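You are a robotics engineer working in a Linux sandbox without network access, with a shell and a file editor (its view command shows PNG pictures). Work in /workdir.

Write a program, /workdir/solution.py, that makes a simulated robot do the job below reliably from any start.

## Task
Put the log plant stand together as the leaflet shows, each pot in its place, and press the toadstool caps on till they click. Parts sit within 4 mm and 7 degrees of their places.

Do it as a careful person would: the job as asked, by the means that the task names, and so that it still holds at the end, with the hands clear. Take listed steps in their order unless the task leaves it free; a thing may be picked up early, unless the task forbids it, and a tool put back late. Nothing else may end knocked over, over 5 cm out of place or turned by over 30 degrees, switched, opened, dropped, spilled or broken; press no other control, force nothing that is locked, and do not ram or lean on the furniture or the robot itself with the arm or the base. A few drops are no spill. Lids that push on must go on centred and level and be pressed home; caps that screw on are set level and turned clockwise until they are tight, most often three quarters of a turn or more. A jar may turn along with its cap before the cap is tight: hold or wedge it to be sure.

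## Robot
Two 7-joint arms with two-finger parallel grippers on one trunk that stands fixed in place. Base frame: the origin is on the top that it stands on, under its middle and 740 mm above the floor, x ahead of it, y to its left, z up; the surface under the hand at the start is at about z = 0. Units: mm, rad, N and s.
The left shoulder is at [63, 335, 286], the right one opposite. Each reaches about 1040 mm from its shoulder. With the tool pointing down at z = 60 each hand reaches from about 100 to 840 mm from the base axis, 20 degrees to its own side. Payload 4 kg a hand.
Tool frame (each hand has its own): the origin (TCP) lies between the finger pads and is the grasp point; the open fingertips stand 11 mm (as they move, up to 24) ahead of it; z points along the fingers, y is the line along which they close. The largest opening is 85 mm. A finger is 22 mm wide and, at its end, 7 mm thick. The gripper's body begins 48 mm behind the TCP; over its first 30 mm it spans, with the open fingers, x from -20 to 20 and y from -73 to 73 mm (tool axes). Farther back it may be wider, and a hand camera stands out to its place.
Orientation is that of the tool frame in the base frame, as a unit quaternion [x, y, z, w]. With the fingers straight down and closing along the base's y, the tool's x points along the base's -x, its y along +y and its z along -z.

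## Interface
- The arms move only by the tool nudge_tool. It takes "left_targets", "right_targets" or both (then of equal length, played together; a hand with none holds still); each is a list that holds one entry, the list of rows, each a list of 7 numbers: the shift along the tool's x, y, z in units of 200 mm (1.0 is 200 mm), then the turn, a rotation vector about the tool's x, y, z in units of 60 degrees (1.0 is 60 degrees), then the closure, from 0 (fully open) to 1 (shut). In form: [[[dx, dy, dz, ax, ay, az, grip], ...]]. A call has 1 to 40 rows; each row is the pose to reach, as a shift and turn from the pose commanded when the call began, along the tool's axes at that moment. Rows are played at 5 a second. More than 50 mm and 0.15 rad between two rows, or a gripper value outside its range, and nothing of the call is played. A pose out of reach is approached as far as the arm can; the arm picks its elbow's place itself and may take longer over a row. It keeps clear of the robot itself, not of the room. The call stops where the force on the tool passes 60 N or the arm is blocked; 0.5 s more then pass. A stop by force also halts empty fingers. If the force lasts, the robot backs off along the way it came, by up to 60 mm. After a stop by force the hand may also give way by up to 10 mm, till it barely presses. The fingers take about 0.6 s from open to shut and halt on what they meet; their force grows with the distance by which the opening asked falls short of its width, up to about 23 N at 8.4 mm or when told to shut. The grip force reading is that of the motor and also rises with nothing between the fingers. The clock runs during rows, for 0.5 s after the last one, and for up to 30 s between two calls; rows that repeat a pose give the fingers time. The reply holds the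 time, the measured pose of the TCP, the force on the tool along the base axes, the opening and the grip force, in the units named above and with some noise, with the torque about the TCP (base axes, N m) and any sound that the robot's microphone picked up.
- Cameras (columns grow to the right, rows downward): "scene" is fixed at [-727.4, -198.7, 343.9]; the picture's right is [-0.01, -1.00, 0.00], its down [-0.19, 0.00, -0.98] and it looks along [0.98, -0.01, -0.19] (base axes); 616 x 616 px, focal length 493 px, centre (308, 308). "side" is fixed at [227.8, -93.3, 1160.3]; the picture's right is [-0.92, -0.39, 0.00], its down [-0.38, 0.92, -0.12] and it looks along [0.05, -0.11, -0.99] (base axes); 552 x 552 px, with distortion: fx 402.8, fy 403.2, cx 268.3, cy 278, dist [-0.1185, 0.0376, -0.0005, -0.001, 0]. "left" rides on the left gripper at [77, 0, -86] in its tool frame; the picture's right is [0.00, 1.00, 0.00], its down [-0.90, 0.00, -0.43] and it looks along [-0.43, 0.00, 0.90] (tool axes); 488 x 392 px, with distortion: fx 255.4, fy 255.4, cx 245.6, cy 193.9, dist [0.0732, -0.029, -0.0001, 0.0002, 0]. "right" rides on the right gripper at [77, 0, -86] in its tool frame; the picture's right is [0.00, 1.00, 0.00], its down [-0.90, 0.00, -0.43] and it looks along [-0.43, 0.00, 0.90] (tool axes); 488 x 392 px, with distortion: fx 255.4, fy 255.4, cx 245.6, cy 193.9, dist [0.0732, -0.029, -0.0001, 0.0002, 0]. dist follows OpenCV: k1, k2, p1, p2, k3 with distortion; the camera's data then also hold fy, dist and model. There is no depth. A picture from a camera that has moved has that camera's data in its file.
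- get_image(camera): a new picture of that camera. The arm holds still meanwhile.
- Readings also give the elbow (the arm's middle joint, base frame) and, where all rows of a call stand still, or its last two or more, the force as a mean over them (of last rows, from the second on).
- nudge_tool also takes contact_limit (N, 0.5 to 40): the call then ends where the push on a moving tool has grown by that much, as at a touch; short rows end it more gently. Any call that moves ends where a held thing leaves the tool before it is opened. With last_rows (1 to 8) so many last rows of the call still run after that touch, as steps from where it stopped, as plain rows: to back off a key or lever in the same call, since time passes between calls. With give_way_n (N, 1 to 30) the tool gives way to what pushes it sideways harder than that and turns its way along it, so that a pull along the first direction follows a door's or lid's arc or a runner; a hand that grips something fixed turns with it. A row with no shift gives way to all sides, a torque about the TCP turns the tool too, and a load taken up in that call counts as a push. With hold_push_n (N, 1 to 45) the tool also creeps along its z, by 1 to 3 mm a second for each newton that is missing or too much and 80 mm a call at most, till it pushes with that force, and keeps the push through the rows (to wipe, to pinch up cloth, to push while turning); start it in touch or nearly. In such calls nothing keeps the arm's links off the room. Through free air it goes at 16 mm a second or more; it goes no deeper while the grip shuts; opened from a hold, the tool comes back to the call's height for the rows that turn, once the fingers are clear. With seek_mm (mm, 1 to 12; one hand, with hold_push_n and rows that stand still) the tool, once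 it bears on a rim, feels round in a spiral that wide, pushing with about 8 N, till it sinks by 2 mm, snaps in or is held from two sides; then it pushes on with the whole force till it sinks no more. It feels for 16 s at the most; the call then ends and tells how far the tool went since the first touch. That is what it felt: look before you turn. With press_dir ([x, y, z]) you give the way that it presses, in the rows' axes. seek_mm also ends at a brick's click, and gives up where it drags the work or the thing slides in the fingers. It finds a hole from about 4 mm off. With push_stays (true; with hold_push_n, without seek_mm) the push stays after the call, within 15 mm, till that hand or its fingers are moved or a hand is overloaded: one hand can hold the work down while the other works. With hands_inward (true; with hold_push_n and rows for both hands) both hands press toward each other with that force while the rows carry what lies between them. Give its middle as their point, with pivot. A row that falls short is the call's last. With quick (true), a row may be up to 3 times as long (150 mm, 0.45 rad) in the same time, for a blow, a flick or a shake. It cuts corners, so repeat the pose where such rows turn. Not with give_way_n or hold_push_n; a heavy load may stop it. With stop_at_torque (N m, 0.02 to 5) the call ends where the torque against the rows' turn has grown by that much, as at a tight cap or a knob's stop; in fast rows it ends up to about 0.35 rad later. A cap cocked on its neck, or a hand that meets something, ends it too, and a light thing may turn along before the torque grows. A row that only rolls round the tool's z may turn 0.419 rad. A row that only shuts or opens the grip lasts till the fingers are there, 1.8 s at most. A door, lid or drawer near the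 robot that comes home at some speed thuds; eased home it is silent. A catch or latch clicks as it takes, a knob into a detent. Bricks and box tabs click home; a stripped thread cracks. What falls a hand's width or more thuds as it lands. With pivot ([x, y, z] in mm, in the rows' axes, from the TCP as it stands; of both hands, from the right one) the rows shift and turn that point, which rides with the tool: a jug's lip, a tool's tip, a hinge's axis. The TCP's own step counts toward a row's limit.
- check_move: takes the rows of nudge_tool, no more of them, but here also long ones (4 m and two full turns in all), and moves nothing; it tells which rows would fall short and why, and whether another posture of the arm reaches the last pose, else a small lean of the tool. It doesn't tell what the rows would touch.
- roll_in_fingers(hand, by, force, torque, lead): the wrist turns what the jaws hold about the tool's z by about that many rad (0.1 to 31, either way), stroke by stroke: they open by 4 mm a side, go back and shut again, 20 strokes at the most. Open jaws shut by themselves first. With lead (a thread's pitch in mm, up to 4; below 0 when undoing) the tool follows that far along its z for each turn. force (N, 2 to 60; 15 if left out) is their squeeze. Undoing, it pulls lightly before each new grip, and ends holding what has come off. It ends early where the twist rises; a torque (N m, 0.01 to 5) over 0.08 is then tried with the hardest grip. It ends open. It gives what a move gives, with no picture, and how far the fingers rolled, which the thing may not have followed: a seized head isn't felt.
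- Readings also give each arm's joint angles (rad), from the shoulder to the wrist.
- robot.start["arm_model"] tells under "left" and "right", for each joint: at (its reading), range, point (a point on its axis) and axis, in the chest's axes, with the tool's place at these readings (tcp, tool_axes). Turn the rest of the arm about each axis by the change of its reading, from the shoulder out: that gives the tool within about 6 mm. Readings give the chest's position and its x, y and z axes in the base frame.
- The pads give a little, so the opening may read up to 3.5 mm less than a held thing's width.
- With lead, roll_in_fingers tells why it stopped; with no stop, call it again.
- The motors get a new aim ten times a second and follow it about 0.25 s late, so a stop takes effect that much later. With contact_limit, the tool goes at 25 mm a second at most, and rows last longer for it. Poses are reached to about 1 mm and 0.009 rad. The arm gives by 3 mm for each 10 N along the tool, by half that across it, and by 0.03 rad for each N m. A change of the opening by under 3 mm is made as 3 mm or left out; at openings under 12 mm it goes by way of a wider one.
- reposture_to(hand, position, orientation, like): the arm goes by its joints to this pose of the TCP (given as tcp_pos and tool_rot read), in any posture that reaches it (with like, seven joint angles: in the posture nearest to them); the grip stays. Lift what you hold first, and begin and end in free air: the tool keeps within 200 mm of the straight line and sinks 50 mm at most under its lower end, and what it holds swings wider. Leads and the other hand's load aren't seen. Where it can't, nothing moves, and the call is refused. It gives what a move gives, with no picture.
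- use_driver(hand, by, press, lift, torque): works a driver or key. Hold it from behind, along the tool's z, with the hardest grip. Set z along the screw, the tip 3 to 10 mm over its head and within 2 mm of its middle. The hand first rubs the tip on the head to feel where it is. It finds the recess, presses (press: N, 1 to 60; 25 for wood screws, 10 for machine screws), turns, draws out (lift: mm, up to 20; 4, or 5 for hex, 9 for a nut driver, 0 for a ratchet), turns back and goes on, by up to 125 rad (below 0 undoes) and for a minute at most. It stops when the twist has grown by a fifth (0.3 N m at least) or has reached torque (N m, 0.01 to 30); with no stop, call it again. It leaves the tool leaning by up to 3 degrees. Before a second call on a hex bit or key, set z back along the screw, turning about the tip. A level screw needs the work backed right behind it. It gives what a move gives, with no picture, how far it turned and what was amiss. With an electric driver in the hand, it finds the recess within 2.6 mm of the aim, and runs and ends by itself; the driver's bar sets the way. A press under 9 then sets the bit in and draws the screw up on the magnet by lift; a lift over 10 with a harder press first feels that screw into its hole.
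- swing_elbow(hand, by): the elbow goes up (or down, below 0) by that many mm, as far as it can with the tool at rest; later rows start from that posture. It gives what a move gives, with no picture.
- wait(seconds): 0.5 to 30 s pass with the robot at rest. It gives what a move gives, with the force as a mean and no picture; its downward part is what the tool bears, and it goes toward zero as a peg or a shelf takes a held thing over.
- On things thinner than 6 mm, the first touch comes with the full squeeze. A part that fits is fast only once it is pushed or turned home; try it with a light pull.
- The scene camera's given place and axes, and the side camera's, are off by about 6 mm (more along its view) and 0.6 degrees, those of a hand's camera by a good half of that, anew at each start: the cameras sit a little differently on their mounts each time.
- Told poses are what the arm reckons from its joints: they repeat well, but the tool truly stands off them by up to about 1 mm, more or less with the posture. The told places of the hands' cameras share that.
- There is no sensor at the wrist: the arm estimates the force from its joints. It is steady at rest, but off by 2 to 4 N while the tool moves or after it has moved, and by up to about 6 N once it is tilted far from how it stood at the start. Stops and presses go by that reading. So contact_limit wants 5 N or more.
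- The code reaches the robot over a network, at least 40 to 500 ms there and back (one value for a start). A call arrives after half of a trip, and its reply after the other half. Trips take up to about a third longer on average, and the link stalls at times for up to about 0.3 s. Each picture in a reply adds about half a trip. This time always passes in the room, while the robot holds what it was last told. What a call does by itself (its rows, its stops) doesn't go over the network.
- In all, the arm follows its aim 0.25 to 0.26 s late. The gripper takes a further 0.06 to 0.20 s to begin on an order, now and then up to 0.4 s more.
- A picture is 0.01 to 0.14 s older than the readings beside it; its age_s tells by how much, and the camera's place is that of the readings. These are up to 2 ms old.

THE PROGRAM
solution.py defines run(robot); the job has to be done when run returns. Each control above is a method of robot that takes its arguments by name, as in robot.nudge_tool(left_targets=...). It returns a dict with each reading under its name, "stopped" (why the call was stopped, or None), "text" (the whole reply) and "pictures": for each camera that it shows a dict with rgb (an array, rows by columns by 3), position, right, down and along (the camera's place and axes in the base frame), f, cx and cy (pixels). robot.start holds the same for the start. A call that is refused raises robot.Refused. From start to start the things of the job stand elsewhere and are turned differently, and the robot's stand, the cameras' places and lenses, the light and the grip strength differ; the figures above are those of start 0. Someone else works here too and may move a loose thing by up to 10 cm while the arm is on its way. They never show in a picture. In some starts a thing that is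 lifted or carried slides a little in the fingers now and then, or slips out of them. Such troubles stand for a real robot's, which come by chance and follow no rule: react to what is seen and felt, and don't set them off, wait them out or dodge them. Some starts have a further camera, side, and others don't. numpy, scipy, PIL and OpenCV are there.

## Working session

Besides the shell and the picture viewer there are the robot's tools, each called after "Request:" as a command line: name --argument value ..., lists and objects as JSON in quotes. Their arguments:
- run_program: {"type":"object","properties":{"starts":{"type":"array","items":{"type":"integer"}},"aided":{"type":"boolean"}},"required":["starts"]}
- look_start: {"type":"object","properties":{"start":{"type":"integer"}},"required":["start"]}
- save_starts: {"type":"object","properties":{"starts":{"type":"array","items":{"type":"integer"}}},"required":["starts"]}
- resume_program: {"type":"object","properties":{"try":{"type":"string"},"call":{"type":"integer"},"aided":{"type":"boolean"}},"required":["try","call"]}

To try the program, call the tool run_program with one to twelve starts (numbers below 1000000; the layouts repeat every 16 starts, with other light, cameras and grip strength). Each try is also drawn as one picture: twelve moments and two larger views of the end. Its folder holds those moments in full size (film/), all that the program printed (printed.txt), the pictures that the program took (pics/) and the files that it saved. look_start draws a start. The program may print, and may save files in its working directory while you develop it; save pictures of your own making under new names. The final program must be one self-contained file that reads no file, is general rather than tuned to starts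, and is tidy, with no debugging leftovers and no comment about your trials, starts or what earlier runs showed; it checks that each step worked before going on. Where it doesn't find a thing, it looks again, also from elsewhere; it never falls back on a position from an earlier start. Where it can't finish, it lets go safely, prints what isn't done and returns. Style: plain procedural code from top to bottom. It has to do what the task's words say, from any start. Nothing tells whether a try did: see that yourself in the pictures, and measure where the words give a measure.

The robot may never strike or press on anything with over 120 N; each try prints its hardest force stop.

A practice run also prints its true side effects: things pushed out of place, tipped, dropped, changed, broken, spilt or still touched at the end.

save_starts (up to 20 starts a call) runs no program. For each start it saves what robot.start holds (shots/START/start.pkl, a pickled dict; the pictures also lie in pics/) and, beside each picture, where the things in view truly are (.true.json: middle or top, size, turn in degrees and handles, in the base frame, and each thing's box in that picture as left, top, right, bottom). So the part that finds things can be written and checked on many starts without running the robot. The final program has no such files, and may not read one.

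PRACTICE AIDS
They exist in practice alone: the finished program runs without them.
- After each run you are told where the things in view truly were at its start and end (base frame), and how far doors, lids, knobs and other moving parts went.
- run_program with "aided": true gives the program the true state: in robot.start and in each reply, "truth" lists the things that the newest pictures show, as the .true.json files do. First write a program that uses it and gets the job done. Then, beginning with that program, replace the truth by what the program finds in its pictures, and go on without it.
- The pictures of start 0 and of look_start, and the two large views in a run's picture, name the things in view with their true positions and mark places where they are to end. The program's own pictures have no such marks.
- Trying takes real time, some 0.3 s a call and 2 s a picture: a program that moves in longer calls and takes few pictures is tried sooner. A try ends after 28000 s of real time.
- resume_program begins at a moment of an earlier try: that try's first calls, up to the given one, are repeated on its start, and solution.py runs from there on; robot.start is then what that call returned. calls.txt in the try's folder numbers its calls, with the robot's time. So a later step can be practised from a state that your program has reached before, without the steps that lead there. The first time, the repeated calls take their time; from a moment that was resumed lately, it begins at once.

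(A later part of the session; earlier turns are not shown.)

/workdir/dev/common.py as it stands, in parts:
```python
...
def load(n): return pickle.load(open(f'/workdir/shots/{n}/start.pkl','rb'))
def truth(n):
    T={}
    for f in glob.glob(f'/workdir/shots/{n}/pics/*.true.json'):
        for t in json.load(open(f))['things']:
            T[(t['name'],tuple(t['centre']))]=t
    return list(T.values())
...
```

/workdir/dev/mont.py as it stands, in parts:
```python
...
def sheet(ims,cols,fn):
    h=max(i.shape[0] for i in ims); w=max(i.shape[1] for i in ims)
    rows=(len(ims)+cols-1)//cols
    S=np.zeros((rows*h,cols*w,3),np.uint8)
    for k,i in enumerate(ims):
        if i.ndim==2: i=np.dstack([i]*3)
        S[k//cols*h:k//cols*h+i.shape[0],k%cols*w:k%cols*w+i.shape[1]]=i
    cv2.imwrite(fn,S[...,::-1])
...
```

```bash
cd /workdir && cat src/p3a_view.py src/p3b_model.py src/p4_plan.py
```

```text
# ---------------------------------------------------------------- pictures

def make_view(picture):
    view = SimpleNamespace(
        rgb=picture["rgb"].astype(np.float32), told_eye=np.array(picture["position"], float),
        told_axes=np.column_stack([picture["right"], picture["down"], picture["along"]]),
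        focal=np.array([picture["f"], picture.get("fy") or picture["f"]]), centre=np.array([picture["cx"], picture["cy"]]),
        dist=np.zeros(5) if picture.get("dist") is None else np.array(picture["dist"]))
    return remount(view, np.zeros(6))


def remount(view, mount):
    """Corrects the camera's told place by a shift and a turn along its own axes."""
    view.eye = view.told_eye + view.told_axes @ mount[:3]
    view.axes = view.told_axes @ Rotation.from_rotvec(mount[3:]).as_matrix()
    return view


def project(view, points):
    """The pixels that show these points; points behind the camera land outside the picture."""
    seen = (points - view.eye) @ view.axes
    depth = np.maximum(seen[..., 2], np.hypot(seen[..., 0], seen[..., 1]) / 1.5 + 1e-6)
    x, y = seen[..., 0] / depth, seen[..., 1] / depth
    k1, k2, p1, p2, k3 = view.dist
    r2 = x * x + y * y
    gain = 1 + r2 * (k1 + r2 * (k2 + r2 * k3))
    return np.stack([x * gain + 2 * p1 * x * y + p2 * (r2 + 2 * x * x),
                     y * gain + 2 * p2 * x * y + p1 * (r2 + 2 * y * y)], -1) * view.focal + view.centre


def pick(image, pixels):
    """The image's values between its pixels; zero outside of it."""
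    flat = pixels.reshape(-1, 2).astype(np.float32)
    padded = np.vstack([flat, np.zeros((-len(flat) % 256 or 256, 2), np.float32)]).reshape(-1, 256, 2)
    values = cv2.remap(image, padded, None, cv2.INTER_LINEAR)
    return values.reshape(-1, *image.shape[2:])[:len(flat)].reshape(pixels.shape[:-1] + image.shape[2:])


def table_colour(views):
    """The colour that the table top has in this camera: the commonest light, nearly grey one."""
    rgb = np.vstack([cv2.GaussianBlur(view.rgb, (0, 0), 1.5)[::4, ::4].reshape(-1, 3) for view in views])
    chroma = chroma_of(rgb) / (rgb.mean(1, keepdims=True) + 8)
    light = (rgb.mean(1) > 0.6 * np.percentile(rgb.mean(1), 90)) & (np.abs(chroma - [0.05, 0.1]).max(1) < 0.17)
    middle = np.median(chroma[light], 0)
    return np.median(rgb[light & (np.abs(chroma - middle).max(1) < 0.06)], 0)


def chroma_of(rgb):
    return np.stack([rgb[..., 0] - rgb[..., 1], (rgb[..., 0] + rgb[..., 1]) / 2 - rgb[..., 2]], -1)


def develop(view, white):
    """Adds maps to a view: how well each pixel fits each colour (-1 to 1), its edges, and its woody warmth."""
    rgb = cv2.GaussianBlur(view.rgb, (0, 0), 0.8) / np.float32(white)
    light, chroma = rgb.mean(-1) + 0.06, chroma_of(rgb)
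    red, yellow = np.moveaxis(chroma / light[..., None], -1, 0)
    level = np.log(light)
    view.colours = np.empty((len(COLOURS), *light.shape), np.float32)
    for i, (name, (hue, least, most, darkest, brightest)) in enumerate(COLOURS.items()):
        c, s = np.float32(np.cos(np.radians(hue))), np.float32(np.sin(np.radians(hue)))
        along, across = red * c + yellow * s, yellow * c - red * s
        nearest = np.clip(along, least, most)
        spread = 0.012 + 0.005 / light + (0.25 if name in ("leaf", "soil") else 0.08) * np.abs(nearest)
        off = (np.hypot(along - nearest, across) / spread) ** 2 + ((level - np.clip(level, darkest, brightest)) / 0.4) ** 2
        view.colours[i] = (1.2 if name == "white" else 2) * np.exp(-off / 2) - 1
    layers = np.dstack([light, 2.5 * chroma])
    local = cv2.GaussianBlur(light, (0, 0), 3)[..., None] * 8
    gx, gy = cv2.Sobel(layers, -1, 1, 0) / local, cv2.Sobel(layers, -1, 0, 1) / local
    tensor = np.dstack([(gx * gx).sum(-1), (gx * gy).sum(-1), (gy * gy).sum(-1)])
    view.edges = tensor / (cv2.GaussianBlur(np.sqrt(tensor[..., 0] + tensor[..., 2]), (0, 0), 4)[..., None] + 0.03) ** 2
    view.warmth = rgb[..., 0] - rgb[..., 2]
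    return view


def blot(view, mask, points):
    """Clears the mask where the body that these points span shows."""
    if ((points - view.eye) @ view.axes[:, 2]).max() > 5:
        cv2.fillConvexPoly(mask, cv2.convexHull(np.int32(np.round(project(view, points)))), 0)


def blot_balls(view, mask, centres, radii):
    for centre, radius in zip(centres, radii):
        span = np.linalg.norm(centre - view.eye)
        sight = (centre - view.eye) / span
        if span > radius + 5 and sight @ view.axes[:, 2] > 0.62 - radius / span:
            blot(view, mask, centre + circle(sight, radius * span / np.sqrt(span ** 2 - radius ** 2), 12))


def hull_of(part, margin=0.0):
    shape = SHAPES[part.kind]
    rim = part.foot + circle(part.axis, shape["radius"] + margin, 14)
    return np.vstack([rim, rim + shape["height"] * part.axis])


def mask_robot(job, view):
    """Notes which pixels are free of the arms, of what they hold and of the mast."""
    view.free = np.ones(view.rgb.shape[:2], np.float32)
    for arm in job.arms.values():
        balls = hand_balls(arm.gap, arm.held)
        centres, radii = link_balls(forward(arm, arm.q)[2])
        blot_balls(view, view.free, centres[0], radii - 4)
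        blot_balls(view, view.free, arm.shoulder * [1, 1, 0] + np.arange(30, 290, 40)[:, None] * UP, [50] * 7)
        blot_balls(view, view.free, arm.position + balls[:, :3] @ arm.rot.T, balls[:, 3] + 3)
    blot(view, view.free, np.vstack([50 * ring(14), 50 * ring(14) + 72 * UP]))
    blot(view, view.free, np.array([(x, y, z) for x in (-120, 72) for y in (-28, 28) for z in (72, 95.0)]))
    rise = np.arange(0, 760, 20)[:, None]
    blot_balls(view, view.free, [-5, 0, 95] + rise * [-0.25, 0, 1], [22] * len(rise))


# ---------------------------------------------------------------- how the parts look

def make_model(profile):
    """Points on a part's faces and rims, its profile's slopes, and a mask of its inside by radius and height."""
    corners = np.array([(0, 0)] + [corner[:2] for corner in profile], float)
    runs = np.diff(corners, axis=0)
    normals = unit(runs[:, ::-1] * [1, -1])
    faces, rims, slopes = [], [], []
    for i, (_, _, colour) in enumerate(profile):
        length = np.linalg.norm(runs[i])
        count = int(np.ceil(length / 2.5))
        crisp = colour not in ("soil", "leaf")
        for r, z in corners[i] + runs[i] * (np.arange(count)[:, None] + 0.5) / count:
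            out = ring(max(3, int(r * 1.8)), len(faces))
            area = 2 * np.pi * r * length / count / len(out)
            faces += [(*(r * o + z * UP), *(normals[i, 0] * o + normals[i, 1] * UP), area, list(COLOURS).index(colour)) for o in out]
            slopes += [(r, z, *normals[i])] * crisp
        r, z = corners[i + 1]
        if r > 0 and crisp:
            sharp = normals[i] @ normals[i + 1] < 0.8 or colour != profile[i + 1][2]
            rims += [(*(r * o + z * UP), *np.cross(UP, o), *(normals[i, 0] * o + normals[i, 1] * UP),
                      *(normals[i + 1, 0] * o + normals[i + 1, 1] * UP), sharp) for o in ring(int(r * 2.5))]
    solid = cv2.fillPoly(np.zeros((500, 130), np.uint8), [np.int32(corners * 4)], 1)
    solid = cv2.erode(solid, np.ones((5, 5), np.uint8)) * (np.arange(500) > 2)[:, None]
    faces = np.random.default_rng(0).permutation(np.array(faces))
    return SimpleNamespace(faces=faces, rims=np.array(rims), slopes=np.array(slopes), solid=np.float32(solid))


def ring(count, phase=0.0):
    angles = phase + np.arange(count) * 2 * np.pi / count
    return np.column_stack([np.cos(angles), np.sin(angles), 0 * angles])


def frames_of(axes):
    """Rotations whose third columns are these axes."""
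    first = unit(np.cross(axes, np.where(np.abs(axes[..., 2:]) > 0.7, [0.0, 1.0, 0.0], UP)))
    return np.stack([first, np.cross(axes, first), axes], -1)


def in_sight(model, points, eye):
    """Which of these points of a part the part itself doesn't hide from the eye; all in the part's frame."""
    way = points[:, None] + unit(eye - points)[:, None] * np.geomspace(1.5, 60, 14)[:, None]
    return pick(model.solid, 4 * np.stack([np.hypot(way[..., 0], way[..., 1]), way[..., 2]], -1)).max(1) < 0.5


def outlines(model, eye):
    """Points on the edges that a part shows to the eye, and the way that each edge runs; in the part's frame."""
    r, z, out, up = model.slopes.T
    cosine = (out * r - up * (eye[2] - z)) / (out * np.hypot(*eye[:2]) + 1e-9)
    below, above = (np.sum(model.rims[:, k:k + 3] * (eye - model.rims[:, :3]), 1) > 0 for k in (6, 9))
    edges = [model.rims[(below != above) | (below & (model.rims[:, 12] > 0)), :6]]
    for sign in (1, -1):
        angle = np.arctan2(eye[1], eye[0]) + sign * np.arccos(np.clip(cosine, -1, 1))
        points = np.column_stack([r * np.cos(angle), r * np.sin(angle), z])
        normals = np.column_stack([out * np.cos(angle), out * np.sin(angle), up])
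        edges.append(np.hstack([points, unit(np.cross(normals, eye - points))])[np.abs(cosine) < 1])
    edges = np.vstack(edges)
    edges = edges[in_sight(model, edges[:, :3], eye)]
    return edges[:, :3], edges[:, 3:]


def middle_of(part):
    return part.foot + part.axis * SHAPES[part.kind]["height"] / 2


def looks_of(job, part, view, mask):
    """The edges and patches of colour that the view should show of the part, and the share of it in sight."""
    model, frame = job.models[part.kind], frames_of(part.axis)
    eye = (view.eye - part.foot) @ frame
    points, runs = outlines(model, eye)
    points, runs = part.foot + points @ frame.T, runs @ frame.T
    pixels = project(view, points)
    clear = pick(mask, pixels) > 0.9
    runs = unit(project(view, points + runs) - pixels)[clear]
    faces = model.faces[:500]
    areas = faces[:, 6] * np.sum(faces[:, 3:6] * unit(eye - faces[:, :3]), 1)
    shown = np.flatnonzero(areas > 0)[:200]
    shown = shown[in_sight(model, faces[shown, :3], eye)]
    patches = part.foot + faces[shown, :3] @ frame.T
    weights = areas[shown] / areas[shown].sum() * (pick(mask, project(view, patches)) > 0.9)
    return SimpleNamespace(view=view, points=np.vstack([points[clear], patches]), runs=runs, weights=weights,
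                           colours=faces[shown, 7].astype(int), share=weights.sum(), edge_count=len(points))


def agreement(looks, middle, moves):
    """How well the picture's edges and colours agree with these looks, after each small shift and turn."""
    view, count = looks.view, len(looks.runs)
    points = looks.points + moves[:, None, :3] + np.cross(moves[:, None, 3:], looks.points - middle)
    pixels = project(view, points)
    xx, xy, yy = np.moveaxis(pick(view.edges, pixels[:, :count]), -1, 0)
    x, y = looks.runs.T
    along = np.maximum(xx * x * x + 2 * xy * x * y + yy * y * y, 0)
    edges = (np.sqrt(np.maximum(xx + yy - along, 0)) - np.sqrt(along)).sum(1) / looks.edge_count
    colours = sum(pick(view.colours[c], pixels[:, count:][:, looks.colours == c]) @ looks.weights[looks.colours == c]
                  for c in np.unique(looks.colours))
    return edges, colours


def fit_part(job, part, views, masks, freedom, rounds=6):
    """The pose near the part's own that best fits the views; freedom's rows are its likely shifts and turns."""
    part = SimpleNamespace(kind=part.kind, foot=part.foot, axis=part.axis, place=None)
    freedom = np.array(freedom, float)
    moved = np.zeros(len(freedom))
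    for reach in list(np.geomspace(1.2, 0.15 / np.abs(freedom[:, :3]).max(), rounds)) + [0]:
        looks = [looks_of(job, part, view, mask) for view, mask in zip(views, masks)]
        looks = [one for one in looks if one.share > 0.25]
        part.seen = sum(one.share for one in looks)
        part.edges = part.colours = 0.0
        if not looks:
            break
        tries = job.random.normal(0, reach, (50 * len(freedom) + 20 if reach else 1, len(freedom)))
        tries[0] = 0
        middle = middle_of(part)
        edges, colours = np.sum([agreement(one, middle, tries @ freedom) for one in looks], 0) / part.seen
        best = np.argmax(edges + colours - 0.02 * np.sum((moved + tries) ** 2, 1))
        moved += tries[best]
        shift, turn = np.split(tries[best] @ freedom, 2)
        part.axis = Rotation.from_rotvec(turn).apply(part.axis)
        part.foot = middle + shift - part.axis * SHAPES[part.kind]["height"] / 2
        part.edges, part.colours = edges[best], colours[best]
    return part


def on_the_flat(spread):
    return spread * np.eye(6)[:2]


# ---------------------------------------------------------------- choosing grips

def open_gap(kind):
    return SHAPES[kind]["width"] + 18


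def grip_positions(part, tools):
    """Where the TCP stands when the fingers, turned like this, hold the part."""
    shape = SHAPES[part.kind]
    lean = np.sqrt(np.maximum(1 - tools[:, 2, 2:] ** 2, 0))
    pinch = part.foot + (shape["grip"] + 6 + 9 * lean) * UP
    return pinch - (tip_ahead(shape["width"]) - 6) * tools[:, :, 2]


def approaches(job, arm, positions, tools, balls, held_balls, but):
    """Ways straight down to these poses: each has the posture at its top, its pose, its height and a cost."""
    gaps = np.min([hand_clearance(job, positions + h * UP, tools, balls, but, table=False) for h in (0, 15, 35, 60, 90)], 0)
    lifts = np.zeros(len(positions))
    for lift in (90, 125, 165, 210):
        going_on = (lifts == 0) & (gaps > 0)
        if going_on.any():
            top = hand_clearance(job, positions[going_on] + lift * UP, tools[going_on], held_balls, but, table=False)
            gaps[going_on] = np.minimum(gaps[going_on], top)
            lifts[going_on] = np.where((top > 18) | (lift == 210), lift, 0)
    usable = np.flatnonzero(gaps > 0)
    tops, which = postures(arm, positions[usable] + lifts[usable, None] * UP, tools[usable])
    which = usable[which]
    q, gap, room = tops, gaps[which], joint_room(arm, tops)
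    for share in (1, 0.66, 0.33, -0.05):
        if not len(q):
            break
        q, reached = follow(arm, q, positions[which] + share * lifts[which, None] * UP, tools[which], 3)
        room = np.minimum(room, joint_room(arm, q))
        gap = np.minimum(gap, arm_clearance(job, arm, q, balls, alone=True))
        good = reached & (room > 0.07) & (gap > 0) & (np.abs(q[:, 3]) > 0.3)
        q, tops, which, gap, room = q[good], tops[good], which[good], gap[good], room[good]
    cost = 6 * np.exp(-gap / 7) + 10 * np.maximum(0.3 - room, 0) + lifts[which] / 150
    return SimpleNamespace(tops=tops, bottoms=q, positions=positions[which], tools=tools[which], lifts=lifts[which], cost=cost)


def in_hand(part, position, tool):
    return SimpleNamespace(kind=part.kind, foot=(part.foot - position) @ tool, axis=part.axis @ tool)


def ways_to_set(job, arm, held, foot, but):
    """Ways to stand the held part upright with its foot at this place."""
    upright = Rotation.align_vectors([UP], [tool_down(0.0) @ held.axis])[0].as_matrix() @ tool_down(0.0)
    tools = about_z(YAWS) @ upright
    width = SHAPES[held.kind]["width"]
    return approaches(job, arm, foot - tools @ held.foot, tools, hand_balls(open_gap(held.kind)), hand_balls(width, held), but)


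def plan_carry(job, part, foot, under):
    """The best grips by which one hand can take the part and stand it at foot, the best first."""
    plans = []
    for tilt in TILTS:
        for arm in job.arms.values():
            tools = tool_down(YAWS, np.full(len(YAWS), tilt))
            positions = grip_positions(part, tools)
            held = in_hand(part, positions[0], tools[0])
            take = approaches(job, arm, positions, tools, hand_balls(open_gap(part.kind)),
                              hand_balls(SHAPES[part.kind]["width"], held), [part])
            if not len(take.cost):
                continue
            put = ways_to_set(job, arm, held, foot, under + [part])
            if not len(put.cost):
                continue
            onward = (joint_distance(take.tops[:, None], put.tops) + put.cost).min(1)
            cost = take.cost + 0.6 * joint_distance(take.tops, arm.q) + onward + 4 * abs(tilt)
            for i in np.argsort(cost)[:3]:
                plans.append(SimpleNamespace(cost=cost[i], arm=arm, top=take.tops[i], bottom=take.bottoms[i],
                                             tool=take.tools[i], lift=take.lifts[i], tilt=tilt))
        if plans and min(p.cost for p in plans) < 4.5 and tilt <= 0:
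            break
    return sorted(plans, key=lambda p: p.cost)
```

```bash
cd /workdir && cat dev/common.py dev/world.py dev/data.py dev/aid.py dev/e7.py
```

```text
import pickle,json,glob,numpy as np,cv2,sys
sys.path.insert(0,'/workdir/dev'); sys.path.insert(0,'/workdir')
from mont import sheet
def load(n): return pickle.load(open(f'/workdir/shots/{n}/start.pkl','rb'))
def truth(n):
    T={}
    for f in glob.glob(f'/workdir/shots/{n}/pics/*.true.json'):
        for t in json.load(open(f))['things']:
            T[(t['name'],tuple(t['centre']))]=t
    return list(T.values())
def proj(p,P):
    P=np.asarray(P,float); d=P-np.asarray(p['position'])
    x=d@np.asarray(p['right']); y=d@np.asarray(p['down']); z=d@np.asarray(p['along'])
    x=x/z;y=y/z
    if p.get('dist') is not None:
        k1,k2,p1,p2,k3=p['dist']; r2=x*x+y*y; s=1+k1*r2+k2*r2*r2+k3*r2**3
        x,y=x*s+2*p1*x*y+p2*(r2+2*x*x),y*s+p1*(r2+2*y*y)+2*p2*x*y
    return np.stack([p['f']*x+p['cx'],p.get('fy',p['f'])*y+p['cy']],-1)
import sys; sys.path.insert(0,'/workdir/dev')
from common import *
import glob,types
def build(files=None):
    src=''.join(open(f).read() for f in sorted(files or glob.glob('/workdir/src/p*.py')))
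    m=types.ModuleType('S'); open('/tmp/S_build.py','w').write(src); exec(compile(src,'/tmp/S_build.py','exec'),m.__dict__); return m
KIND={'toadstool stalk':'stalk','toadstool cap':'cap','log saucer':'saucer'}
def true_job(S,n):
    s=load(n); T=truth(n); NS=types.SimpleNamespace
    job=NS(arms={h:S.make_arm(s,h) for h in S.HANDS},parts=[],unseen_height=0)
    for h,a in job.arms.items(): a.q=np.array(s[h+'_joint angles'])
    for t in T:
        c=t['centre']; k=KIND.get(t['name'],t['name'])
        if 'leaflet' in k:
            job.leaflet=np.array([c[0],c[1],np.radians(t['yaw'])]); a=np.radians(-45 if abs(t['yaw']+45)<10 else -90)
            job.wall=np.array([c[0]-120*np.sin(a),c[1]+120*np.cos(a),a])
        elif 'slab' in k: job.slab=np.array([c[0],c[1],np.radians(t['yaw'])])
        elif k in S.SHAPES: job.parts.append(NS(kind=k,foot=np.array([c[0],c[1],0.]),axis=S.UP.copy(),place=None))
    return job
import sys; sys.path.insert(0,'/workdir/dev')
from world import *
from scipy.spatial.transform import Rotation
from scipy.optimize import least_squares
NS=types.SimpleNamespace
def log(run): return pickle.load(open(f'/workdir/runs/{run}/log.pkl','rb'))
def slab_truth(e):
    for t in e['truth'] or []:
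        if 'slab' in t['name']: return np.array([*t['centre'][:2],np.radians(t['yaw'])])
RUNS=['009_start%d'%n for n in (0,1,5,6,7,8)]
CAL=pickle.load(open('/workdir/dev/outline2.pkl','rb'))['cal']
def white(L,cam):
    out=[]
    for e in [e for e in L if e['cam']==cam][:12]:
        im=cv2.GaussianBlur(e['pic']['rgb'].astype(np.float32),(0,0),1.5)[:215]
        l=np.log(im+4); f=np.stack([l.mean(-1),l[...,0]-l[...,1],(l[...,0]+l[...,1])/2-l[...,2]],-1).reshape(-1,3)
        m=(np.abs(f[:,1])<0.15)&(np.abs(f[:,2]-0.05)<0.22)&(f[:,0]>4.2)
        if m.any(): out.append(np.median(im.reshape(-1,3)[m],0))
    return np.median(out,0)
def true_parts(S,e):
    out=[]
    for t in e['truth'] or []:
        k=KIND.get(t['name'],t['name'])
        if k in S.SHAPES and t['tilt']<3:
            out.append(NS(kind=k,foot=np.array([*t['centre'][:2],t['foot_top_z'][0]]),axis=S.UP.copy(),place=None))
    return out
def job_for(S,run):
    n=int(run.split('start')[1])%16
    job=true_job(S,n); job.random=np.random.default_rng(0)
    job.models={k:S.make_model(v['profile']) for k,v in S.SHAPES.items()}
    return job
def whites(S,L): return {c:S.table_colour([S.make_view(e['pic']) for e in L[:20] if e['cam']==c]) for c in S.HANDS}
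def view_of(S,job,e,W,mounts=None):
    v=S.make_view(e['pic'])
    if mounts: S.remount(v,mounts[e['cam']])
    S.take_readings(job,e['read']); S.develop(v,W[e['cam']]); S.mask_robot(job,v); v.cam=e['cam']; return v
def draw(S,job,im,v,p,col=(0,255,255),Z=1):
    fr=S.frames_of(p.axis); pts,_=S.outlines(job.models[p.kind],(v.eye-p.foot)@fr)
    for q in (S.project(v,pts@fr.T+p.foot)+0.5)*Z-0.5:
        if np.abs(q).max()<3000: cv2.circle(im,tuple(np.int32(q*16)),8*Z,col,-1,cv2.LINE_AA,4)

import pickle,time
KIND={'toadstool stalk':'stalk','toadstool cap':'cap','log saucer':'saucer'}
LOG=[]
class Spy:
    def __init__(s,robot): s.r=robot; s.start=robot.start; s.Refused=robot.Refused; s.last=robot.start; s.truth=robot.start.get('truth'); s.n=0
    def __getattr__(s,name):
        f=getattr(s.r,name)
        def call(**kw):
            s.n+=1
            try: r=f(**kw)
            except s.Refused as e:
                print('REFUSED',s.n,name,e); raise
            if r.get('truth'): s.truth=r['truth']
            if 'time_s' in r:
                s.last=r
                h=kw.get('hand') or ('left' if 'left_targets' in kw else 'right')
                extra=[l for l in r['text'].split('\n') if not l.startswith(('time_s','left_','right_','chest','left joints','right joints'))]
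                opt={k:v for k,v in kw.items() if k not in('left_targets','right_targets','hand','position','orientation','like')}
                dq=np.abs(np.array(kw['like'])-r[h+'_joint angles']).max().round(2) if 'like' in kw else ''
                print(' ',s.n,name[:5],h[0],r['time_s'],r[h+'_tcp_pos'],'F',r[h+'_ft_force'],'T',r[h+'_wrist_torque'],'gap',r[h+'_finger_gap'],r[h+'_finger_force'],dq,opt or '',extra or '')
            elif name=='check_move': print(' ',s.n,'check',r['text'])
            return r
        return call
def aided_job(robot):
    robot=Spy(robot); s=robot.start
    job=SimpleNamespace(robot=robot,arms={h:make_arm(s,h) for h in HANDS},parts=[],unseen_height=0,random=np.random.default_rng(0))
    take_readings(job,s)
    for a in job.arms.values(): a.aim,a.aim_rot=a.position,a.rot
    for t in s['truth']:
        c=t['centre']; k=KIND.get(t['name'],t['name'])
        if k=='plant stand leaflet':
            job.leaflet=np.array([c[0],c[1],np.radians(t['yaw'])]); a=np.radians(-45 if abs(t['yaw']+45)<10 else -90)
            job.wall=np.array([c[0]-120*np.sin(a),c[1]+120*np.cos(a),a])
        elif 'slab' in k: job.slab=np.array([c[0],c[1],np.radians(t['yaw'])])
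        elif k in SHAPES: job.parts.append(SimpleNamespace(kind=k,foot=np.array([c[0],c[1],0.]),axis=UP.copy(),place=None))
    return job
def snap(job,cam,tag=''):
    r=job.robot.get_image(camera=cam); p=r['pictures'][cam]
    LOG.append(dict(pic=p,cam=cam,tag=tag,read={k:v for k,v in job.robot.last.items() if k not in('pictures','truth','arm_model')},truth=r.get('truth')))
    return r
def dump(): pickle.dump(LOG,open('log.pkl','wb'))
def refresh(job,cam,tag):
    r=snap(job,cam,tag)
    for t in r['truth']:
        k=KIND.get(t['name'],t['name']); c=np.array(t['centre'])
        if 'slab' in k: job.slab=np.array([c[0],c[1],np.radians(t['yaw'])])
        elif k in SHAPES:
            p=min([p for p in job.parts if p.kind==k],key=lambda p:np.linalg.norm(p.foot[:2]-c[:2]) if p.foot is not None else 30)
            if p.foot is not None and p.place is None and t['foot_top_z'][0]<2 and np.linalg.norm(p.foot[:2]-c[:2])>1: print('MOVED',k,p.foot,c); p.foot=np.array([c[0],c[1],0])
    return r['truth']
def refresh_slab(job,cam,tag):
    for t in snap(job,cam,tag)['truth']:
        if 'slab' in t['name']: job.slab=np.array([*t['centre'][:2],np.radians(t['yaw'])])
def things(job,kind):
    out={}
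    for cam in ['scene','left','right']+(['side'] if 'side' in job.robot.start['pictures'] else []):
        for t in snap(job,cam,'after drop')['truth']:
            if KIND.get(t['name'],t['name'])==kind: out[tuple(t['centre'])]=t
    return list(out.values())
def one(job,kind,peg,z):
        under=[p for p in job.parts if p.place==peg]+[job.slab]
        best=None
        for part in [p for p in job.parts if p.kind==kind and p.place is None and p.foot is not None and not getattr(p,'bad',0)]:
            pl=plan_carry(job,part,on_table(job.slab,PEGS[peg],z),under)
            if pl and (best is None or pl[0].cost<best[0].cost): best=(pl[0],part)
        if best is None: return False
        plan,part=best; arm=plan.arm
        print('STEP',kind,peg,arm.hand,np.degrees(plan.tilt).round(),plan.cost.round(1))
        travel(job,arm,plan.top,[plan.bottom])
        slide(job,arm,closure=closure_for(open_gap(kind)))
        refresh(job,arm.hand,kind+' hover')
        pos=grip_positions(part,plan.tool[None])[0]
        slide(job,arm,pos+plan.lift*UP); slide(job,arm,pos+15*UP); slide(job,arm,pos,step=10)
        refresh(job,arm.hand,kind+' open')
        if np.linalg.norm(grip_positions(part,plan.tool[None])[0]-pos)>2:
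            slide(job,arm,pos+plan.lift*UP); return one(job,kind,peg,z)
        slide(job,arm,closure=1)
        print('GAP',kind,arm.gap); refresh(job,arm.hand,kind+' shut')
        arm.held=in_hand(part,arm.position,arm.rot); part.foot=None
        try:
            r=slide(job,arm,pos+plan.lift*UP)
            if r['stopped']: raise Setback(r['stopped'])
            dest=on_table(job.slab,PEGS[peg],z)
            put=ways_to_set(job,arm,arm.held,dest,under); i=np.argmin(put.cost+joint_distance(put.tops,arm.q))
            travel(job,arm,put.tops[i],[put.bottoms[i]])
            T=refresh(job,arm.hand,kind+' held')
            if not is_holding(arm): raise Setback('empty')
            for t in T:
                if KIND.get(t['name'],t['name'])==kind and t['foot_top_z'][0]>z+40 and np.linalg.norm(t['centre']-arm.position)<110:
                    d=(np.array(t['centre'])-arm.position)@arm.rot-(arm.held.foot+arm.held.axis*SHAPES[kind]['height']/2)
                    print('INHAND',kind,d.round(1),t['tilt'])
                    if np.linalg.norm(d)>2: arm.held.foot=arm.held.foot+d
            tool=put.tools[i]; pos=on_table(job.slab,PEGS[peg],z)-tool@arm.held.foot
            depth={'stalk':16,'cap':8,'saucer':9}.get(kind,16 if 'log' in kind else 8)
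            r=slide(job,arm,pos+(depth+6)*UP,tool)
            if r['stopped']: raise Setback(r['stopped'])
        except Setback as e:
            print('DROP',kind,e,arm.position)
            arm.held=None; job.robot.wait(seconds=3); slide(job,arm,arm.aim+40*UP,closure=0)
            part.bad=1
            for t in things(job,kind):
                if all(p.foot is None or np.linalg.norm(p.foot[:2]-t['centre'][:2])>5 for p in job.parts if p.kind==kind):
                    print('DROP landed',t,in_frame(job.slab,np.array(t['centre'])).round())
                    part.foot=np.array([*t['centre'][:2],t['foot_top_z'][0]])
                    if t['tilt']<5: part.bad=0
            return one(job,kind,peg,z)
        refresh(job,arm.hand,kind+' over')
        slide(job,arm,pos-6*UP,step=4,contact_limit=6)
        print('TOUCH',kind,(arm.position-pos).round(1))
        dirn=(-UP@arm.aim_rot).tolist()
        if (arm.position-pos)[2]>3:
            r=slide(job,arm,dwell=10,hold_push_n=10,seek_mm=4,press_dir=dirn)
            print('SEEK',(arm.position-pos).round(1),[l for l in r['text'].split('\n') if not l.startswith(('time_s','left_','right_','chest'))])
        if kind=='cap':
            for N in (12,16,20,25,30):
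                r=slide(job,arm,dwell=6,hold_push_n=N,press_dir=dirn)
                print('PRESS',N,(arm.position-pos).round(1),arm.gap,'snap' in r['text'])
                if 'snap' in r['text']: break
        slide(job,arm,closure=closure_for(open_gap(kind)),dwell=2)
        arm.held=None; part.foot=on_table(job.slab,PEGS[peg],z); part.place=peg
        slide(job,arm,pos+put.lifts[i]*UP,tool)
        T=refresh(job,arm.hand,kind+' after')
        print('RESULT',kind,peg,[(in_frame(job.slab,np.array(t['centre'])).round(1),t['tilt'],t['foot_top_z']) for t in T if KIND.get(t['name'],t['name'])==kind and np.linalg.norm(t['centre'][:2]-part.foot[:2])<30])
        return True
def run(robot):
    job=aided_job(robot); failed=set()
    job.unseen_height=130; keep=job.parts; job.parts=[]
    flat=tool_down(YAWS,0*YAWS)
    for x,y in [(0,-420),(-300,-300),(-300,-540),(0,-600),(300,-540),(300,-300),(450,-420),(-430,-420)]:
        arm=look_from(job,job.arms.values(),on_table(job.wall,(x,y)),flat,380)
        if arm is None: print('FAILED view',x,y); continue
        refresh_slab(job,arm.hand,'survey')
    job.unseen_height=0; job.parts=keep
    for arm in job.arms.values():
        for k,h in enumerate((300,300,300,170,170,170)):
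            y0=np.arctan2(-arm.rot[1,0],-arm.rot[0,0]) if k==0 else y0
            yaws=y0+np.radians([0,120,240,240,120,0][k]+np.array([0,-15,15,-30,30]))
            if look_from(job,[arm],on_table(job.slab,(0,0),27),tool_down(yaws,0*yaws),h) is None: print('FAILED cal',arm.hand,k); continue
            refresh(job,arm.hand,'cal')
    for n,(kind,peg,z) in enumerate(STEPS):
        if peg in failed: continue
        try:
            if not one(job,kind,peg,z): failed.add(peg); print('FAILED',kind,peg)
        except Setback as e: print('FAILED',kind,peg,e); failed.add(peg)
    dump(); print('\n'*3000)
```

```bash
cd /workdir && cat dev/o4.py dev/f1.py dev/f2.py dev/v1.py; cat shots/0/pics/*scene*.true.json | head -c 3000; ls shots/0 shots/0/pics
```

```text
exec(open('o2.py').read().split('D=[]')[0])
from scipy.sparse import lil_matrix
D=[]
for run in RUNS:
    L=log(run); d=NS(run=run,views=[],mount={c:np.zeros(6) for c in S.HANDS})
    W={c:ref(L,c) for c in S.HANDS}
    for e in L[:24]:
        if e['tag'] in('cal','survey','stalk hover') and slab_truth(e) is not None:
            v=S.make_view(e['pic']); v.cam=e['cam']; b=v.rgb/W[v.cam]; v.warm=cv2.GaussianBlur(b[...,0]-b[...,2],(0,0),0.8).astype(np.float32)
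            v.warm[225:]=0; d.truth=slab_truth(e); v.own=np.zeros(6); v.age=e['pic'].get('age_s'); v.tag=e['tag']
            px=S.project(v,S.on_table(d.truth,100*np.c_[np.cos(T),np.sin(T)],27))
            if ((px[:,0]>0)&(px[:,0]<488)&(px[:,1]>0)&(px[:,1]<220)).mean()>0.22: d.views.append(v)
    d.slab=d.truth.copy(); D.append(d)
r=pickle.load(open('outline.pkl','rb'))['r']
exec('def edges'+open('o2.py').read().split('def edges')[1].split('for it,')[0])
SC=np.array([1,1,1,.003,.003,.003])
for it,reach in enumerate((12,8,5,3,2,2,2,2,2,2,2,2)):
    P,n=outline(r)
    rows=[]
    for d in D:
        for v in d.views: S.remount(v,d.mount[v.cam]+v.own); v.e=edges(v,d.slab,P,n,reach)
        def res(y,rr=None):
            PP=P if rr is None else outline(rr)[0]
            d.slab=d.truth+y[:3]*[1,1,.01]; d.mount={'left':y[3:9]*SC,'right':y[9:15]*SC}
            out=[y[:3]/[.3,.3,.5],y[3:15]/np.tile([3.5,3.5,3.5,2.5,2.5,2.5],2),y[15:]/0.5]
            for k,v in enumerate(d.views):
                v.own=y[15+6*k:21+6*k]*SC
                S.remount(v,d.mount[v.cam]+v.own); i,hit,nn=v.e
                e=((S.project(v,S.on_table(d.slab,PP[i],27))-hit)*nn).sum(1); v.res=e
                out.append(e/np.sqrt(np.sqrt(1+(e/(0.4 if it>1 else 3))**2))/0.8)
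            return np.concatenate(out)
        d.y=getattr(d,'y',np.zeros(15+6*len(d.views)))
        sol=least_squares(res,d.y,max_nfev=6); d.y=sol.x
        f=res(d.y); Jr=np.array([(res(d.y,r+0.01*np.eye(N)[j])-f)/0.01 for j in range(N)]).T; res(d.y)
        Q,_=np.linalg.qr(sol.jac); rows.append((Jr-Q@(Q.T@Jr),f-Q@(Q.T@f)))
    if it>0:
        dr=-np.linalg.lstsq(np.vstack([a for a,b in rows]),np.concatenate([b for a,b in rows]),rcond=None)[0]; r=r+dr; print(it,np.abs(dr).max().round(2))
np.set_printoptions(linewidth=200,suppress=True)
for d in D:
    print(d.run,d.y[:3].round(2),d.y[3:9].round(1),d.y[9:15].round(1))
    for v in d.views[:0 if d is not D[1] else 99]: print('   ',v.cam,v.tag,v.age,v.eye[2].round(),(v.own/SC).round(1),len(v.res),np.median(np.abs(v.res)).round(2))
print((np.array([v.own/SC for d in D for v in d.views]).std(0)).round(2))
print(r.round(1).tolist())
pickle.dump(dict(r=r,cal={d.run:(d.slab,d.mount) for d in D}),open('outline2.pkl','wb'))
from data import *
import time,collections
S=build(); R=collections.defaultdict(list); bad=[]; rng=np.random.default_rng(1); t0=time.time(); n=0
for run in RUNS:
    L=log(run); job=job_for(S,run); W=whites(S,L)
    for i,e in enumerate(L):
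        stage=e['tag'].split(' ')[-1]; kind=' '.join(e['tag'].split(' ')[:-1])
        if stage not in sys.argv[1].split(','): continue
        v=view_of(S,job,e,W,CAL[run][1]); arm=job.arms[e['cam']]
        P=[p for p in true_parts(S,e) if p.kind==kind]
        if not P: continue
        p=min(P,key=lambda p:np.linalg.norm(p.foot-arm.position-[0,0,-100*(stage in('hover','after'))]))
        if np.linalg.norm(p.foot[:2]-arm.position[:2])>(45 if stage=='hover' else 60): continue
        if stage in('held','over'):
            fr=np.zeros((3,6)); fr[0,:3]=arm.rot[:,0]*2.5; fr[1,:3]=S.UP*5; fr[2,3:]=arm.rot[:,1]*0.08
        else: fr=S.on_the_flat(4)
        d=rng.normal(0,0.7,len(fr))@fr
        q=NS(kind=kind,foot=p.foot+d[:3],axis=Rotation.from_rotvec(d[3:]).apply(p.axis))
        mask=v.free if stage in('hover','after') else np.ones_like(v.free)
        f=S.fit_part(job,q,[v],[mask],fr); n+=1
        fl=np.column_stack([S.unit(np.cross(arm.rot[:,1],S.UP)),arm.rot[:,1],S.UP]); fl[:,0]*=np.sign(fl[:,0]@arm.rot[:,0])
        err=(f.foot-p.foot)@fl; tl=np.degrees(f.axis@fl[:,0])
        R[stage,kind.split(' ')[-1] if 'log' in kind else kind].append([*err,tl,f.edges,f.colours,f.seen])
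        if np.linalg.norm(err)>float(sys.argv[2]):
            print(run,i,e['tag'],err.round(1),tl.round(1),round(f.edges,2),round(f.colours,2))
            im=cv2.resize(np.uint8((v.rgb/255)**.7*255),None,fx=2,fy=2); draw(S,job,im,v,f,Z=2); c=np.int32(S.project(v,S.middle_of(p))*2); im=np.pad(im,((200,200),(200,200),(0,0)))[c[1]+40:c[1]+360,c[0]+40:c[0]+360].copy()
            cv2.putText(im,f"{run[9:]} {i} {e['tag']}",(5,18),0,.6,(255,255,0),2); bad.append(im)
np.set_printoptions(linewidth=200,suppress=True,precision=2)
for k in sorted(R): a=np.array(R[k]); print('%-22s'%' '.join(k),len(a),'mean',a[:,:4].mean(0),'sd',a[:,:4].std(0),'min',a[:,4:].min(0),'med',np.median(a[:,4:],0))
print((time.time()-t0)/n)
if bad: sheet(bad[:24],6,'/workdir/view/v.png')
from data import *
import time,collections
S=build(); G=collections.defaultdict(list)
for run in RUNS:
    L=log(run); job=job_for(S,run); W=whites(S,L)
    for i,e in enumerate(L):
        if not e['tag'].endswith('open') or not L[i+1]['tag'].endswith('shut'): continue
        kind=e['tag'][:-5]
        vs=[view_of(S,job,x,W,CAL[run][1]) for x in (L[i-1],e)]; arm=job.arms[e['cam']]
        for v in vs: v.free[:]=1; del v.rgb,v.warmth
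        P=[p for p in true_parts(S,e) if p.kind==kind]
        if not P: continue
        p=min(P,key=lambda p:np.linalg.norm(p.foot-arm.position)); p.truth=p.foot.copy(); p.x=S.unit(np.cross(arm.rot[:,1],S.UP)); p.x*=np.sign(p.x@arm.rot[:,0])
        if kind in sys.argv[1] or kind.split(' ')[-1] in sys.argv[1]: G[kind.split(' ')[-1]].append((p,vs))
def cap(a): return [(a[0],0,'cream'),(a[1],a[2],'red'),(a[3],7.5,'red'),(a[4],12,'red'),(a[5],16.3,'red'),(a[6],19,'red'),(0,20,'red')]
def stalk(a): return [(a[0],0,'cream'),(a[1],6,'cream'),(a[2],13,'cream'),(a[3],24,'cream'),(a[4],a[5],'cream'),(a[6],a[5],'cream'),(a[6],a[7],'cream'),(0,a[7],'cream')]
def saucer(a): return [(a[0],0,'tan'),(a[1],a[2],'bark'),(a[3],a[2],'tan'),(a[4],a[5],'tan'),(0,a[5],'tan')]
def logp(a,h): return [(a[0],0,'tan'),(a[1],h+a[2],'bark'),(a[3],h+a[2],'tan'),(a[3],h+a[4],'tan'),(0,h+a[4],'tan')]
def pot(a,c): return [(a[0],0,c),(a[1],a[2],c),(a[3],a[2]+1,c),(a[3],a[4],c),(a[5],a[4],c),(a[5]-.3,36.5,'soil'),(11,37,'soil'),(15,44,'leaf'),(8,48,'leaf'),(0,49,'leaf')]
A=dict(cap=[18,19.4,3,18.8,16.5,12.5,7],stalk=[9.6,10.7,10,8,7.3,36,3.5,44],saucer=[28.7,28.7,22,18.5,17.8,14],log=[18,17.2,0,6,9],pot=[16,19.5,26,21.7,38,19.3])
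def setm(k,a):
    if k=='log':
        for n,h in (('short',40),('medium',75),('tall',110)): job.models[n+' log']=S.make_model(logp(a,h))
    elif k=='pot':
        for c in ('blue','white','orange'): job.models[c+' pot']=S.make_model(pot(a,c))
    else: job.models[k]=S.make_model(globals()[k](a))
for k,g in G.items():
    a=np.array(A[k],float)
    def tot(a):
        setm(k,a); return np.mean([S.agreement(S.looks_of(job,p,v,v.free),p.foot,np.zeros((1,6)))[0][0] for p,vs in g if p.ok for v in vs])
    for it,st in enumerate((.6,.5,.4,.3,.2)):
        setm(k,a); E=[]
        for p,vs in g:
            f=S.fit_part(job,p,vs,[v.free for v in vs],S.on_the_flat(2)); p.foot=f.foot; p.ok=f.colours>0.05; E.append((p.foot-p.truth)@p.x)
        cur=tot(a); print(k,a.round(1).tolist(),round(cur,3),'bias',np.median(E).round(2),np.std(E).round(2))
        for j in range(len(a)):
            for sg in (st,-st):
                b=a.copy(); b[j]+=sg; t=tot(b)
                if t>cur: a,cur=b,t; break
    print(k,a.round(1).tolist())
import sys; sys.path.insert(0,'/workdir/dev')
from common import *
L=pickle.load(open(sys.argv[1]+'/log.pkl','rb'))
idx=eval(sys.argv[2])
ims=[]
for i in idx:
    im=L[i]['pic']['rgb'].copy(); cv2.putText(im,f"{i} {L[i]['cam']} {L[i]['tag']}",(5,18),0,0.6,(255,255,0),2); ims.append(im)
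sheet(ims,int(sys.argv[3]) if len(sys.argv)>3 else 4,'/workdir/view/v.png')
print(len(L))
{"time_s": 0.0, "things": [{"name": "trunk slab", "centre": [328.0, -155.0, 22.0], "size": [236.0, 177.0, 43.0], "yaw": -45.0, "tilt": 0, "foot_top_z": [0.0, 43.0], "box": [235, 345, 330, 385]}, {"name": "tall log", "centre": [344.0, 26.0, 60.0], "size": [37.0, 35.0, 119.0], "yaw": -74.0, "tilt": 0, "foot_top_z": [0.0, 119.0], "box": [198, 317, 216, 371]}, {"name": "log saucer", "centre": [295.0, -330.0, 11.0], "size": [58.0, 58.0, 22.0], "yaw": -110.0, "tilt": 0, "foot_top_z": [0.0, 22.0], "box": [352, 363, 356, 377]}, {"name": "orange pot", "centre": [537.0, -198.0, 25.0], "size": [44.0, 44.0, 50.0], "yaw": 21.0, "tilt": 0, "foot_top_z": [0.0, 50.0], "box": [297, 327, 314, 347]}, {"name": "medium log", "centre": [-6.0, 142.0, 42.0], "size": [37.0, 35.0, 84.0], "yaw": 146.0, "tilt": 0, "foot_top_z": [0.0, 84.0], "box": [75, 385, 104, 442]}, {"name": "log saucer", "centre": [404.0, -348.0, 11.0], "size": [58.0, 58.0, 22.0], "yaw": -45.0, "tilt": 0, "foot_top_z": [0.0, 22.0]}, {"name": "white pot", "centre": [470.0, -549.0, 25.0], "size": [44.0, 44.0, 50.0], "yaw": 44.0, "tilt": 0, "foot_top_z": [0.0, 50.0], "box": [435, 332, 453, 354]}, {"name": "short log", "centre": [113.0, 184.0, 25.0], "size": [37.0, 35.0, 49.0], "yaw": -134.0, "tilt": 0, "foot_top_z": [0.0, 49.0], "box": [90, 381, 108, 410]}, {"name": "log saucer", "centre": [352.0, -474.0, 11.0], "size": [58.0, 58.0, 22.0], "yaw": -14.0, "tilt": 0, "foot_top_z": [0.0, 22.0], "box": [412, 354, 438, 371]}, {"name": "blue pot", "centre": [499.0, -297.0, 25.0], "size": [44.0, 44.0, 50.0], "yaw": -47.0, "tilt": 0, "foot_top_z": [0.0, 50.0], "box": [335, 330, 352, 351]}, {"name": "toadstool stalk", "centre": [285.0, 131.0, 22.0], "size":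 [22.0, 21.0, 44.0], "yaw": 140.0, "tilt": 0, "foot_top_z": [0.0, 44.0], "box": [148, 357, 159, 379]}, {"name": "toadstool stalk", "centre": [456.0, -57.0, 22.0], "size": [22.0, 21.0, 44.0], "yaw": 43.0, "tilt": 0, "foot_top_z": [0.0, 44.0], "box": [245, 337, 254, 355]}, {"name": "toadstool cap", "centre": [278.0, 52.0, 10.0], "size": [39.0, 37.0, 20.0], "yaw": 56.0, "tilt": 0, "foot_top_z": [0.0, 20.0]}, {"name": "toadstool cap", "centre": [201.0, -1.0, 10.0], "size": [39.0, 37.0, 20.0], "yaw": -153.0, "tilt": 0, "foot_top_z": [0.0, 20.0], "box": [199, 380, 217, 394]}, {"name": "plant stand leaflet", "centre": [570.0, 23.0, 133.0], "size": [420.0, 193.0, 265.0], "yaw": -45.0, "tilt": 0, "foot_top_z": [0.0, 265.0], "box": [135, 242, 302, 364]}]}shots/0:
pics
start.pkl

shots/0/pics:
000_left.json
000_left.png
000_left.true.json
000_right.json
000_right.png
000_right.true.json
000_scene.json
000_scene.png
000_scene.true.json
000_side.json
000_side.png
000_side.true.json
```

View /workdir/start0/pics/000_scene.png

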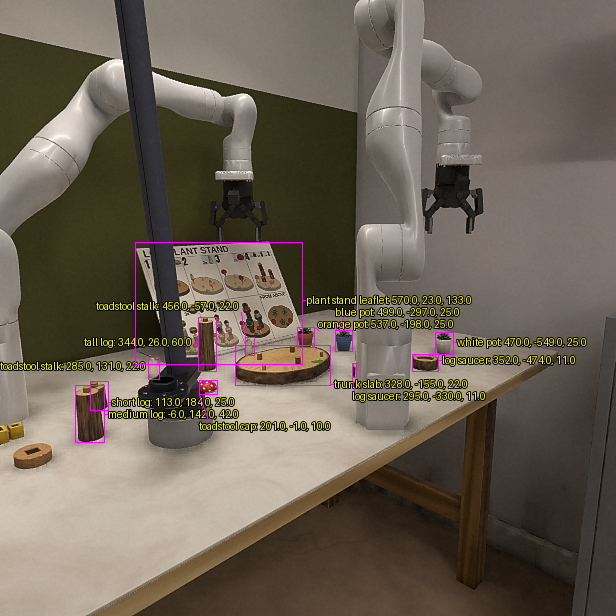

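View /workdir/start0/pics/000_left.png

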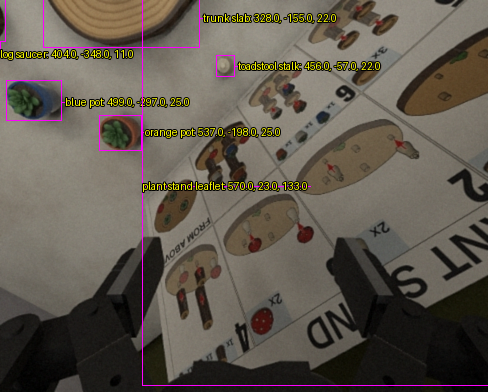

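```bash
cd /workdir && cat dev/mont.py && python - <<'E'
import sys; sys.path.insert(0,'dev')
from common import *
sheet([load(n)['pictures']['scene']['rgb'][100:500] for n in range(16)],4,'view/v.png')
sheet([load(n)['pictures']['left']['rgb'] for n in range(16)],4,'view/w.png')
for n in range(16):
    s=load(n); T=truth(n)
    L=[t for t in T if 'leaflet' in t['name']]; sl=[t for t in T if 'slab' in t['name']]
    print(n,list(s['pictures']),[(t['centre'],t['yaw']) for t in L],[(t['centre'][:2],t['yaw']) for t in sl],s['left_tcp_pos'],s['right_tcp_pos'],len(T),np.round(s['pictures']['scene']['position']))
E
```

```text
import pickle,sys,numpy as np,cv2
def sheet(ims,cols,fn):
    h=max(i.shape[0] for i in ims); w=max(i.shape[1] for i in ims)
    rows=(len(ims)+cols-1)//cols
    S=np.zeros((rows*h,cols*w,3),np.uint8)
    for k,i in enumerate(ims):
        if i.ndim==2: i=np.dstack([i]*3)
        S[k//cols*h:k//cols*h+i.shape[0],k%cols*w:k%cols*w+i.shape[1]]=i
    cv2.imwrite(fn,S[...,::-1])
if __name__=='__main__':
    for cam in ['scene','side']:
        ims=[]
        for n in range(16):
            s=pickle.load(open(f'shots/{n}/start.pkl','rb'))
            if cam in s['pictures']:
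                im=s['pictures'][cam]['rgb'].copy()
                cv2.putText(im,str(n),(10,30),0,1,(255,255,0),2)
                ims.append(im)
        for k in range(0,len(ims),6): sheet(ims[k:k+6],3,f'view/{cam}_{k//6}.png')
0 ['scene', 'right', 'left', 'side'] [([570.0, 23.0, 133.0], -45.0)] [([328.0, -155.0], -45.0)] [542.8, -27.8, 286.8] [435.7, -537.3, 311.7] 15 [-727. -199.  344.]
1 ['scene', 'right', 'left', 'side'] [([625.0, -235.0, 133.0], -91.0)] [([322.0, -192.0], -90.0)] [543.1, -16.2, 325.6] [379.9, -446.0, 319.7] 15 [281. 691. 470.]
2 ['scene', 'right', 'left', 'side'] [([472.0, 123.0, 133.0], -44.0)] [([299.0, -151.0], -42.0)] [376.1, -16.8, 271.1] [399.4, -443.0, 293.8] 15 [-475.  276.  432.]
3 ['scene', 'right', 'left', 'side'] [([521.0, 82.0, 133.0], -46.0)] [([276.0, -90.0], -41.0)] [375.7, 19.5, 273.6] [372.4, -269.0, 351.3] 15 [-579.  281.  434.]
4 ['scene', 'right', 'left', 'side'] [([505.0, 77.0, 133.0], -48.0)] [([293.0, -120.0], -45.0)] [375.1, -21.0, 253.4] [457.9, -530.7, 245.9] 15 [-1676.   362.   812.]
5 ['scene', 'right', 'left', 'side'] [([420.0, 32.0, 133.0], -46.0)] [([222.0, -190.0], -45.0)] [543.0, -9.5, 340.0] [411.6, -629.7, 279.9] 15 [-815.  375.  479.]
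6 ['scene', 'right', 'left', 'side'] [([505.0, -47.0, 133.0], -45.0)] [([289.0, -276.0], -139.0)] [541.6, -41.3, 318.1] [443.9, -518.1, 343.4] 15 [-689.  -78.  472.]
7 ['scene', 'right', 'left', 'side'] [([497.0, 96.0, 133.0], -45.0)] [([247.0, -142.0], 33.0)] [539.7, -63.8, 299.1] [371.4, -396.3, 317.2] 15 [-581.  168.  445.]
8 ['scene', 'right', 'left', 'side'] [([505.0, 24.0, 133.0], -45.0)] [([306.0, -191.0], -43.0)] [537.0, -78.5, 288.7] [366.4, -477.8, 324.2] 15 [  77.  116. 1086.]
9 ['scene', 'right', 'left', 'side'] [([505.0, -47.0, 133.0], -45.0)] [([348.0, -196.0], -51.0)] [451.4, -86.8, 306.6] [437.0, -630.2, 304.7] 15 [-1142.   283.   716.]
10 ['scene', 'right', 'left', 'side'] [([624.0, -290.0, 133.0], -90.0)] [([322.0, -292.0], -90.0)] [542.8, -22.9, 341.3] [454.3, -600.6, 275.4] 15 [-199.  399.  486.]
11 ['scene', 'right', 'left', 'side'] [([505.0, 95.0, 133.0], -45.0)] [([315.0, -92.0], -105.0)] [543.2, 7.2, 316.9] [474.8, -590.1, 302.0] 15 [-509.   18.  421.]
12 ['scene', 'right', 'left', 'side'] [([487.0, 108.0, 133.0], -45.0)] [([280.0, -127.0], -141.0)] [376.2, 3.4, 259.0] [376.0, -392.8, 312.8] 15 [-946. -144.  599.]
13 ['scene', 'right', 'left', 'side'] [([513.0, 79.0, 133.0], -45.0)] [([309.0, -124.0], 135.0)] [539.5, -61.8, 301.6] [460.3, -476.6, 339.8] 15 [-1262.   530.   686.]
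14 ['scene', 'right', 'left', 'side'] [([499.0, 84.0, 133.0], -45.0)] [([293.0, -120.0], -45.0)] [540.6, -55.9, 324.1] [429.5, -618.2, 305.7] 15 [-542.  356.  378.]
15 ['scene', 'right', 'left', 'side'] [([477.0, -10.0, 133.0], -44.0)] [([248.0, -240.0], 38.0)] [536.2, -85.8, 295.1] [414.9, -530.1, 353.4] 15 [-211.  454.  523.]
```

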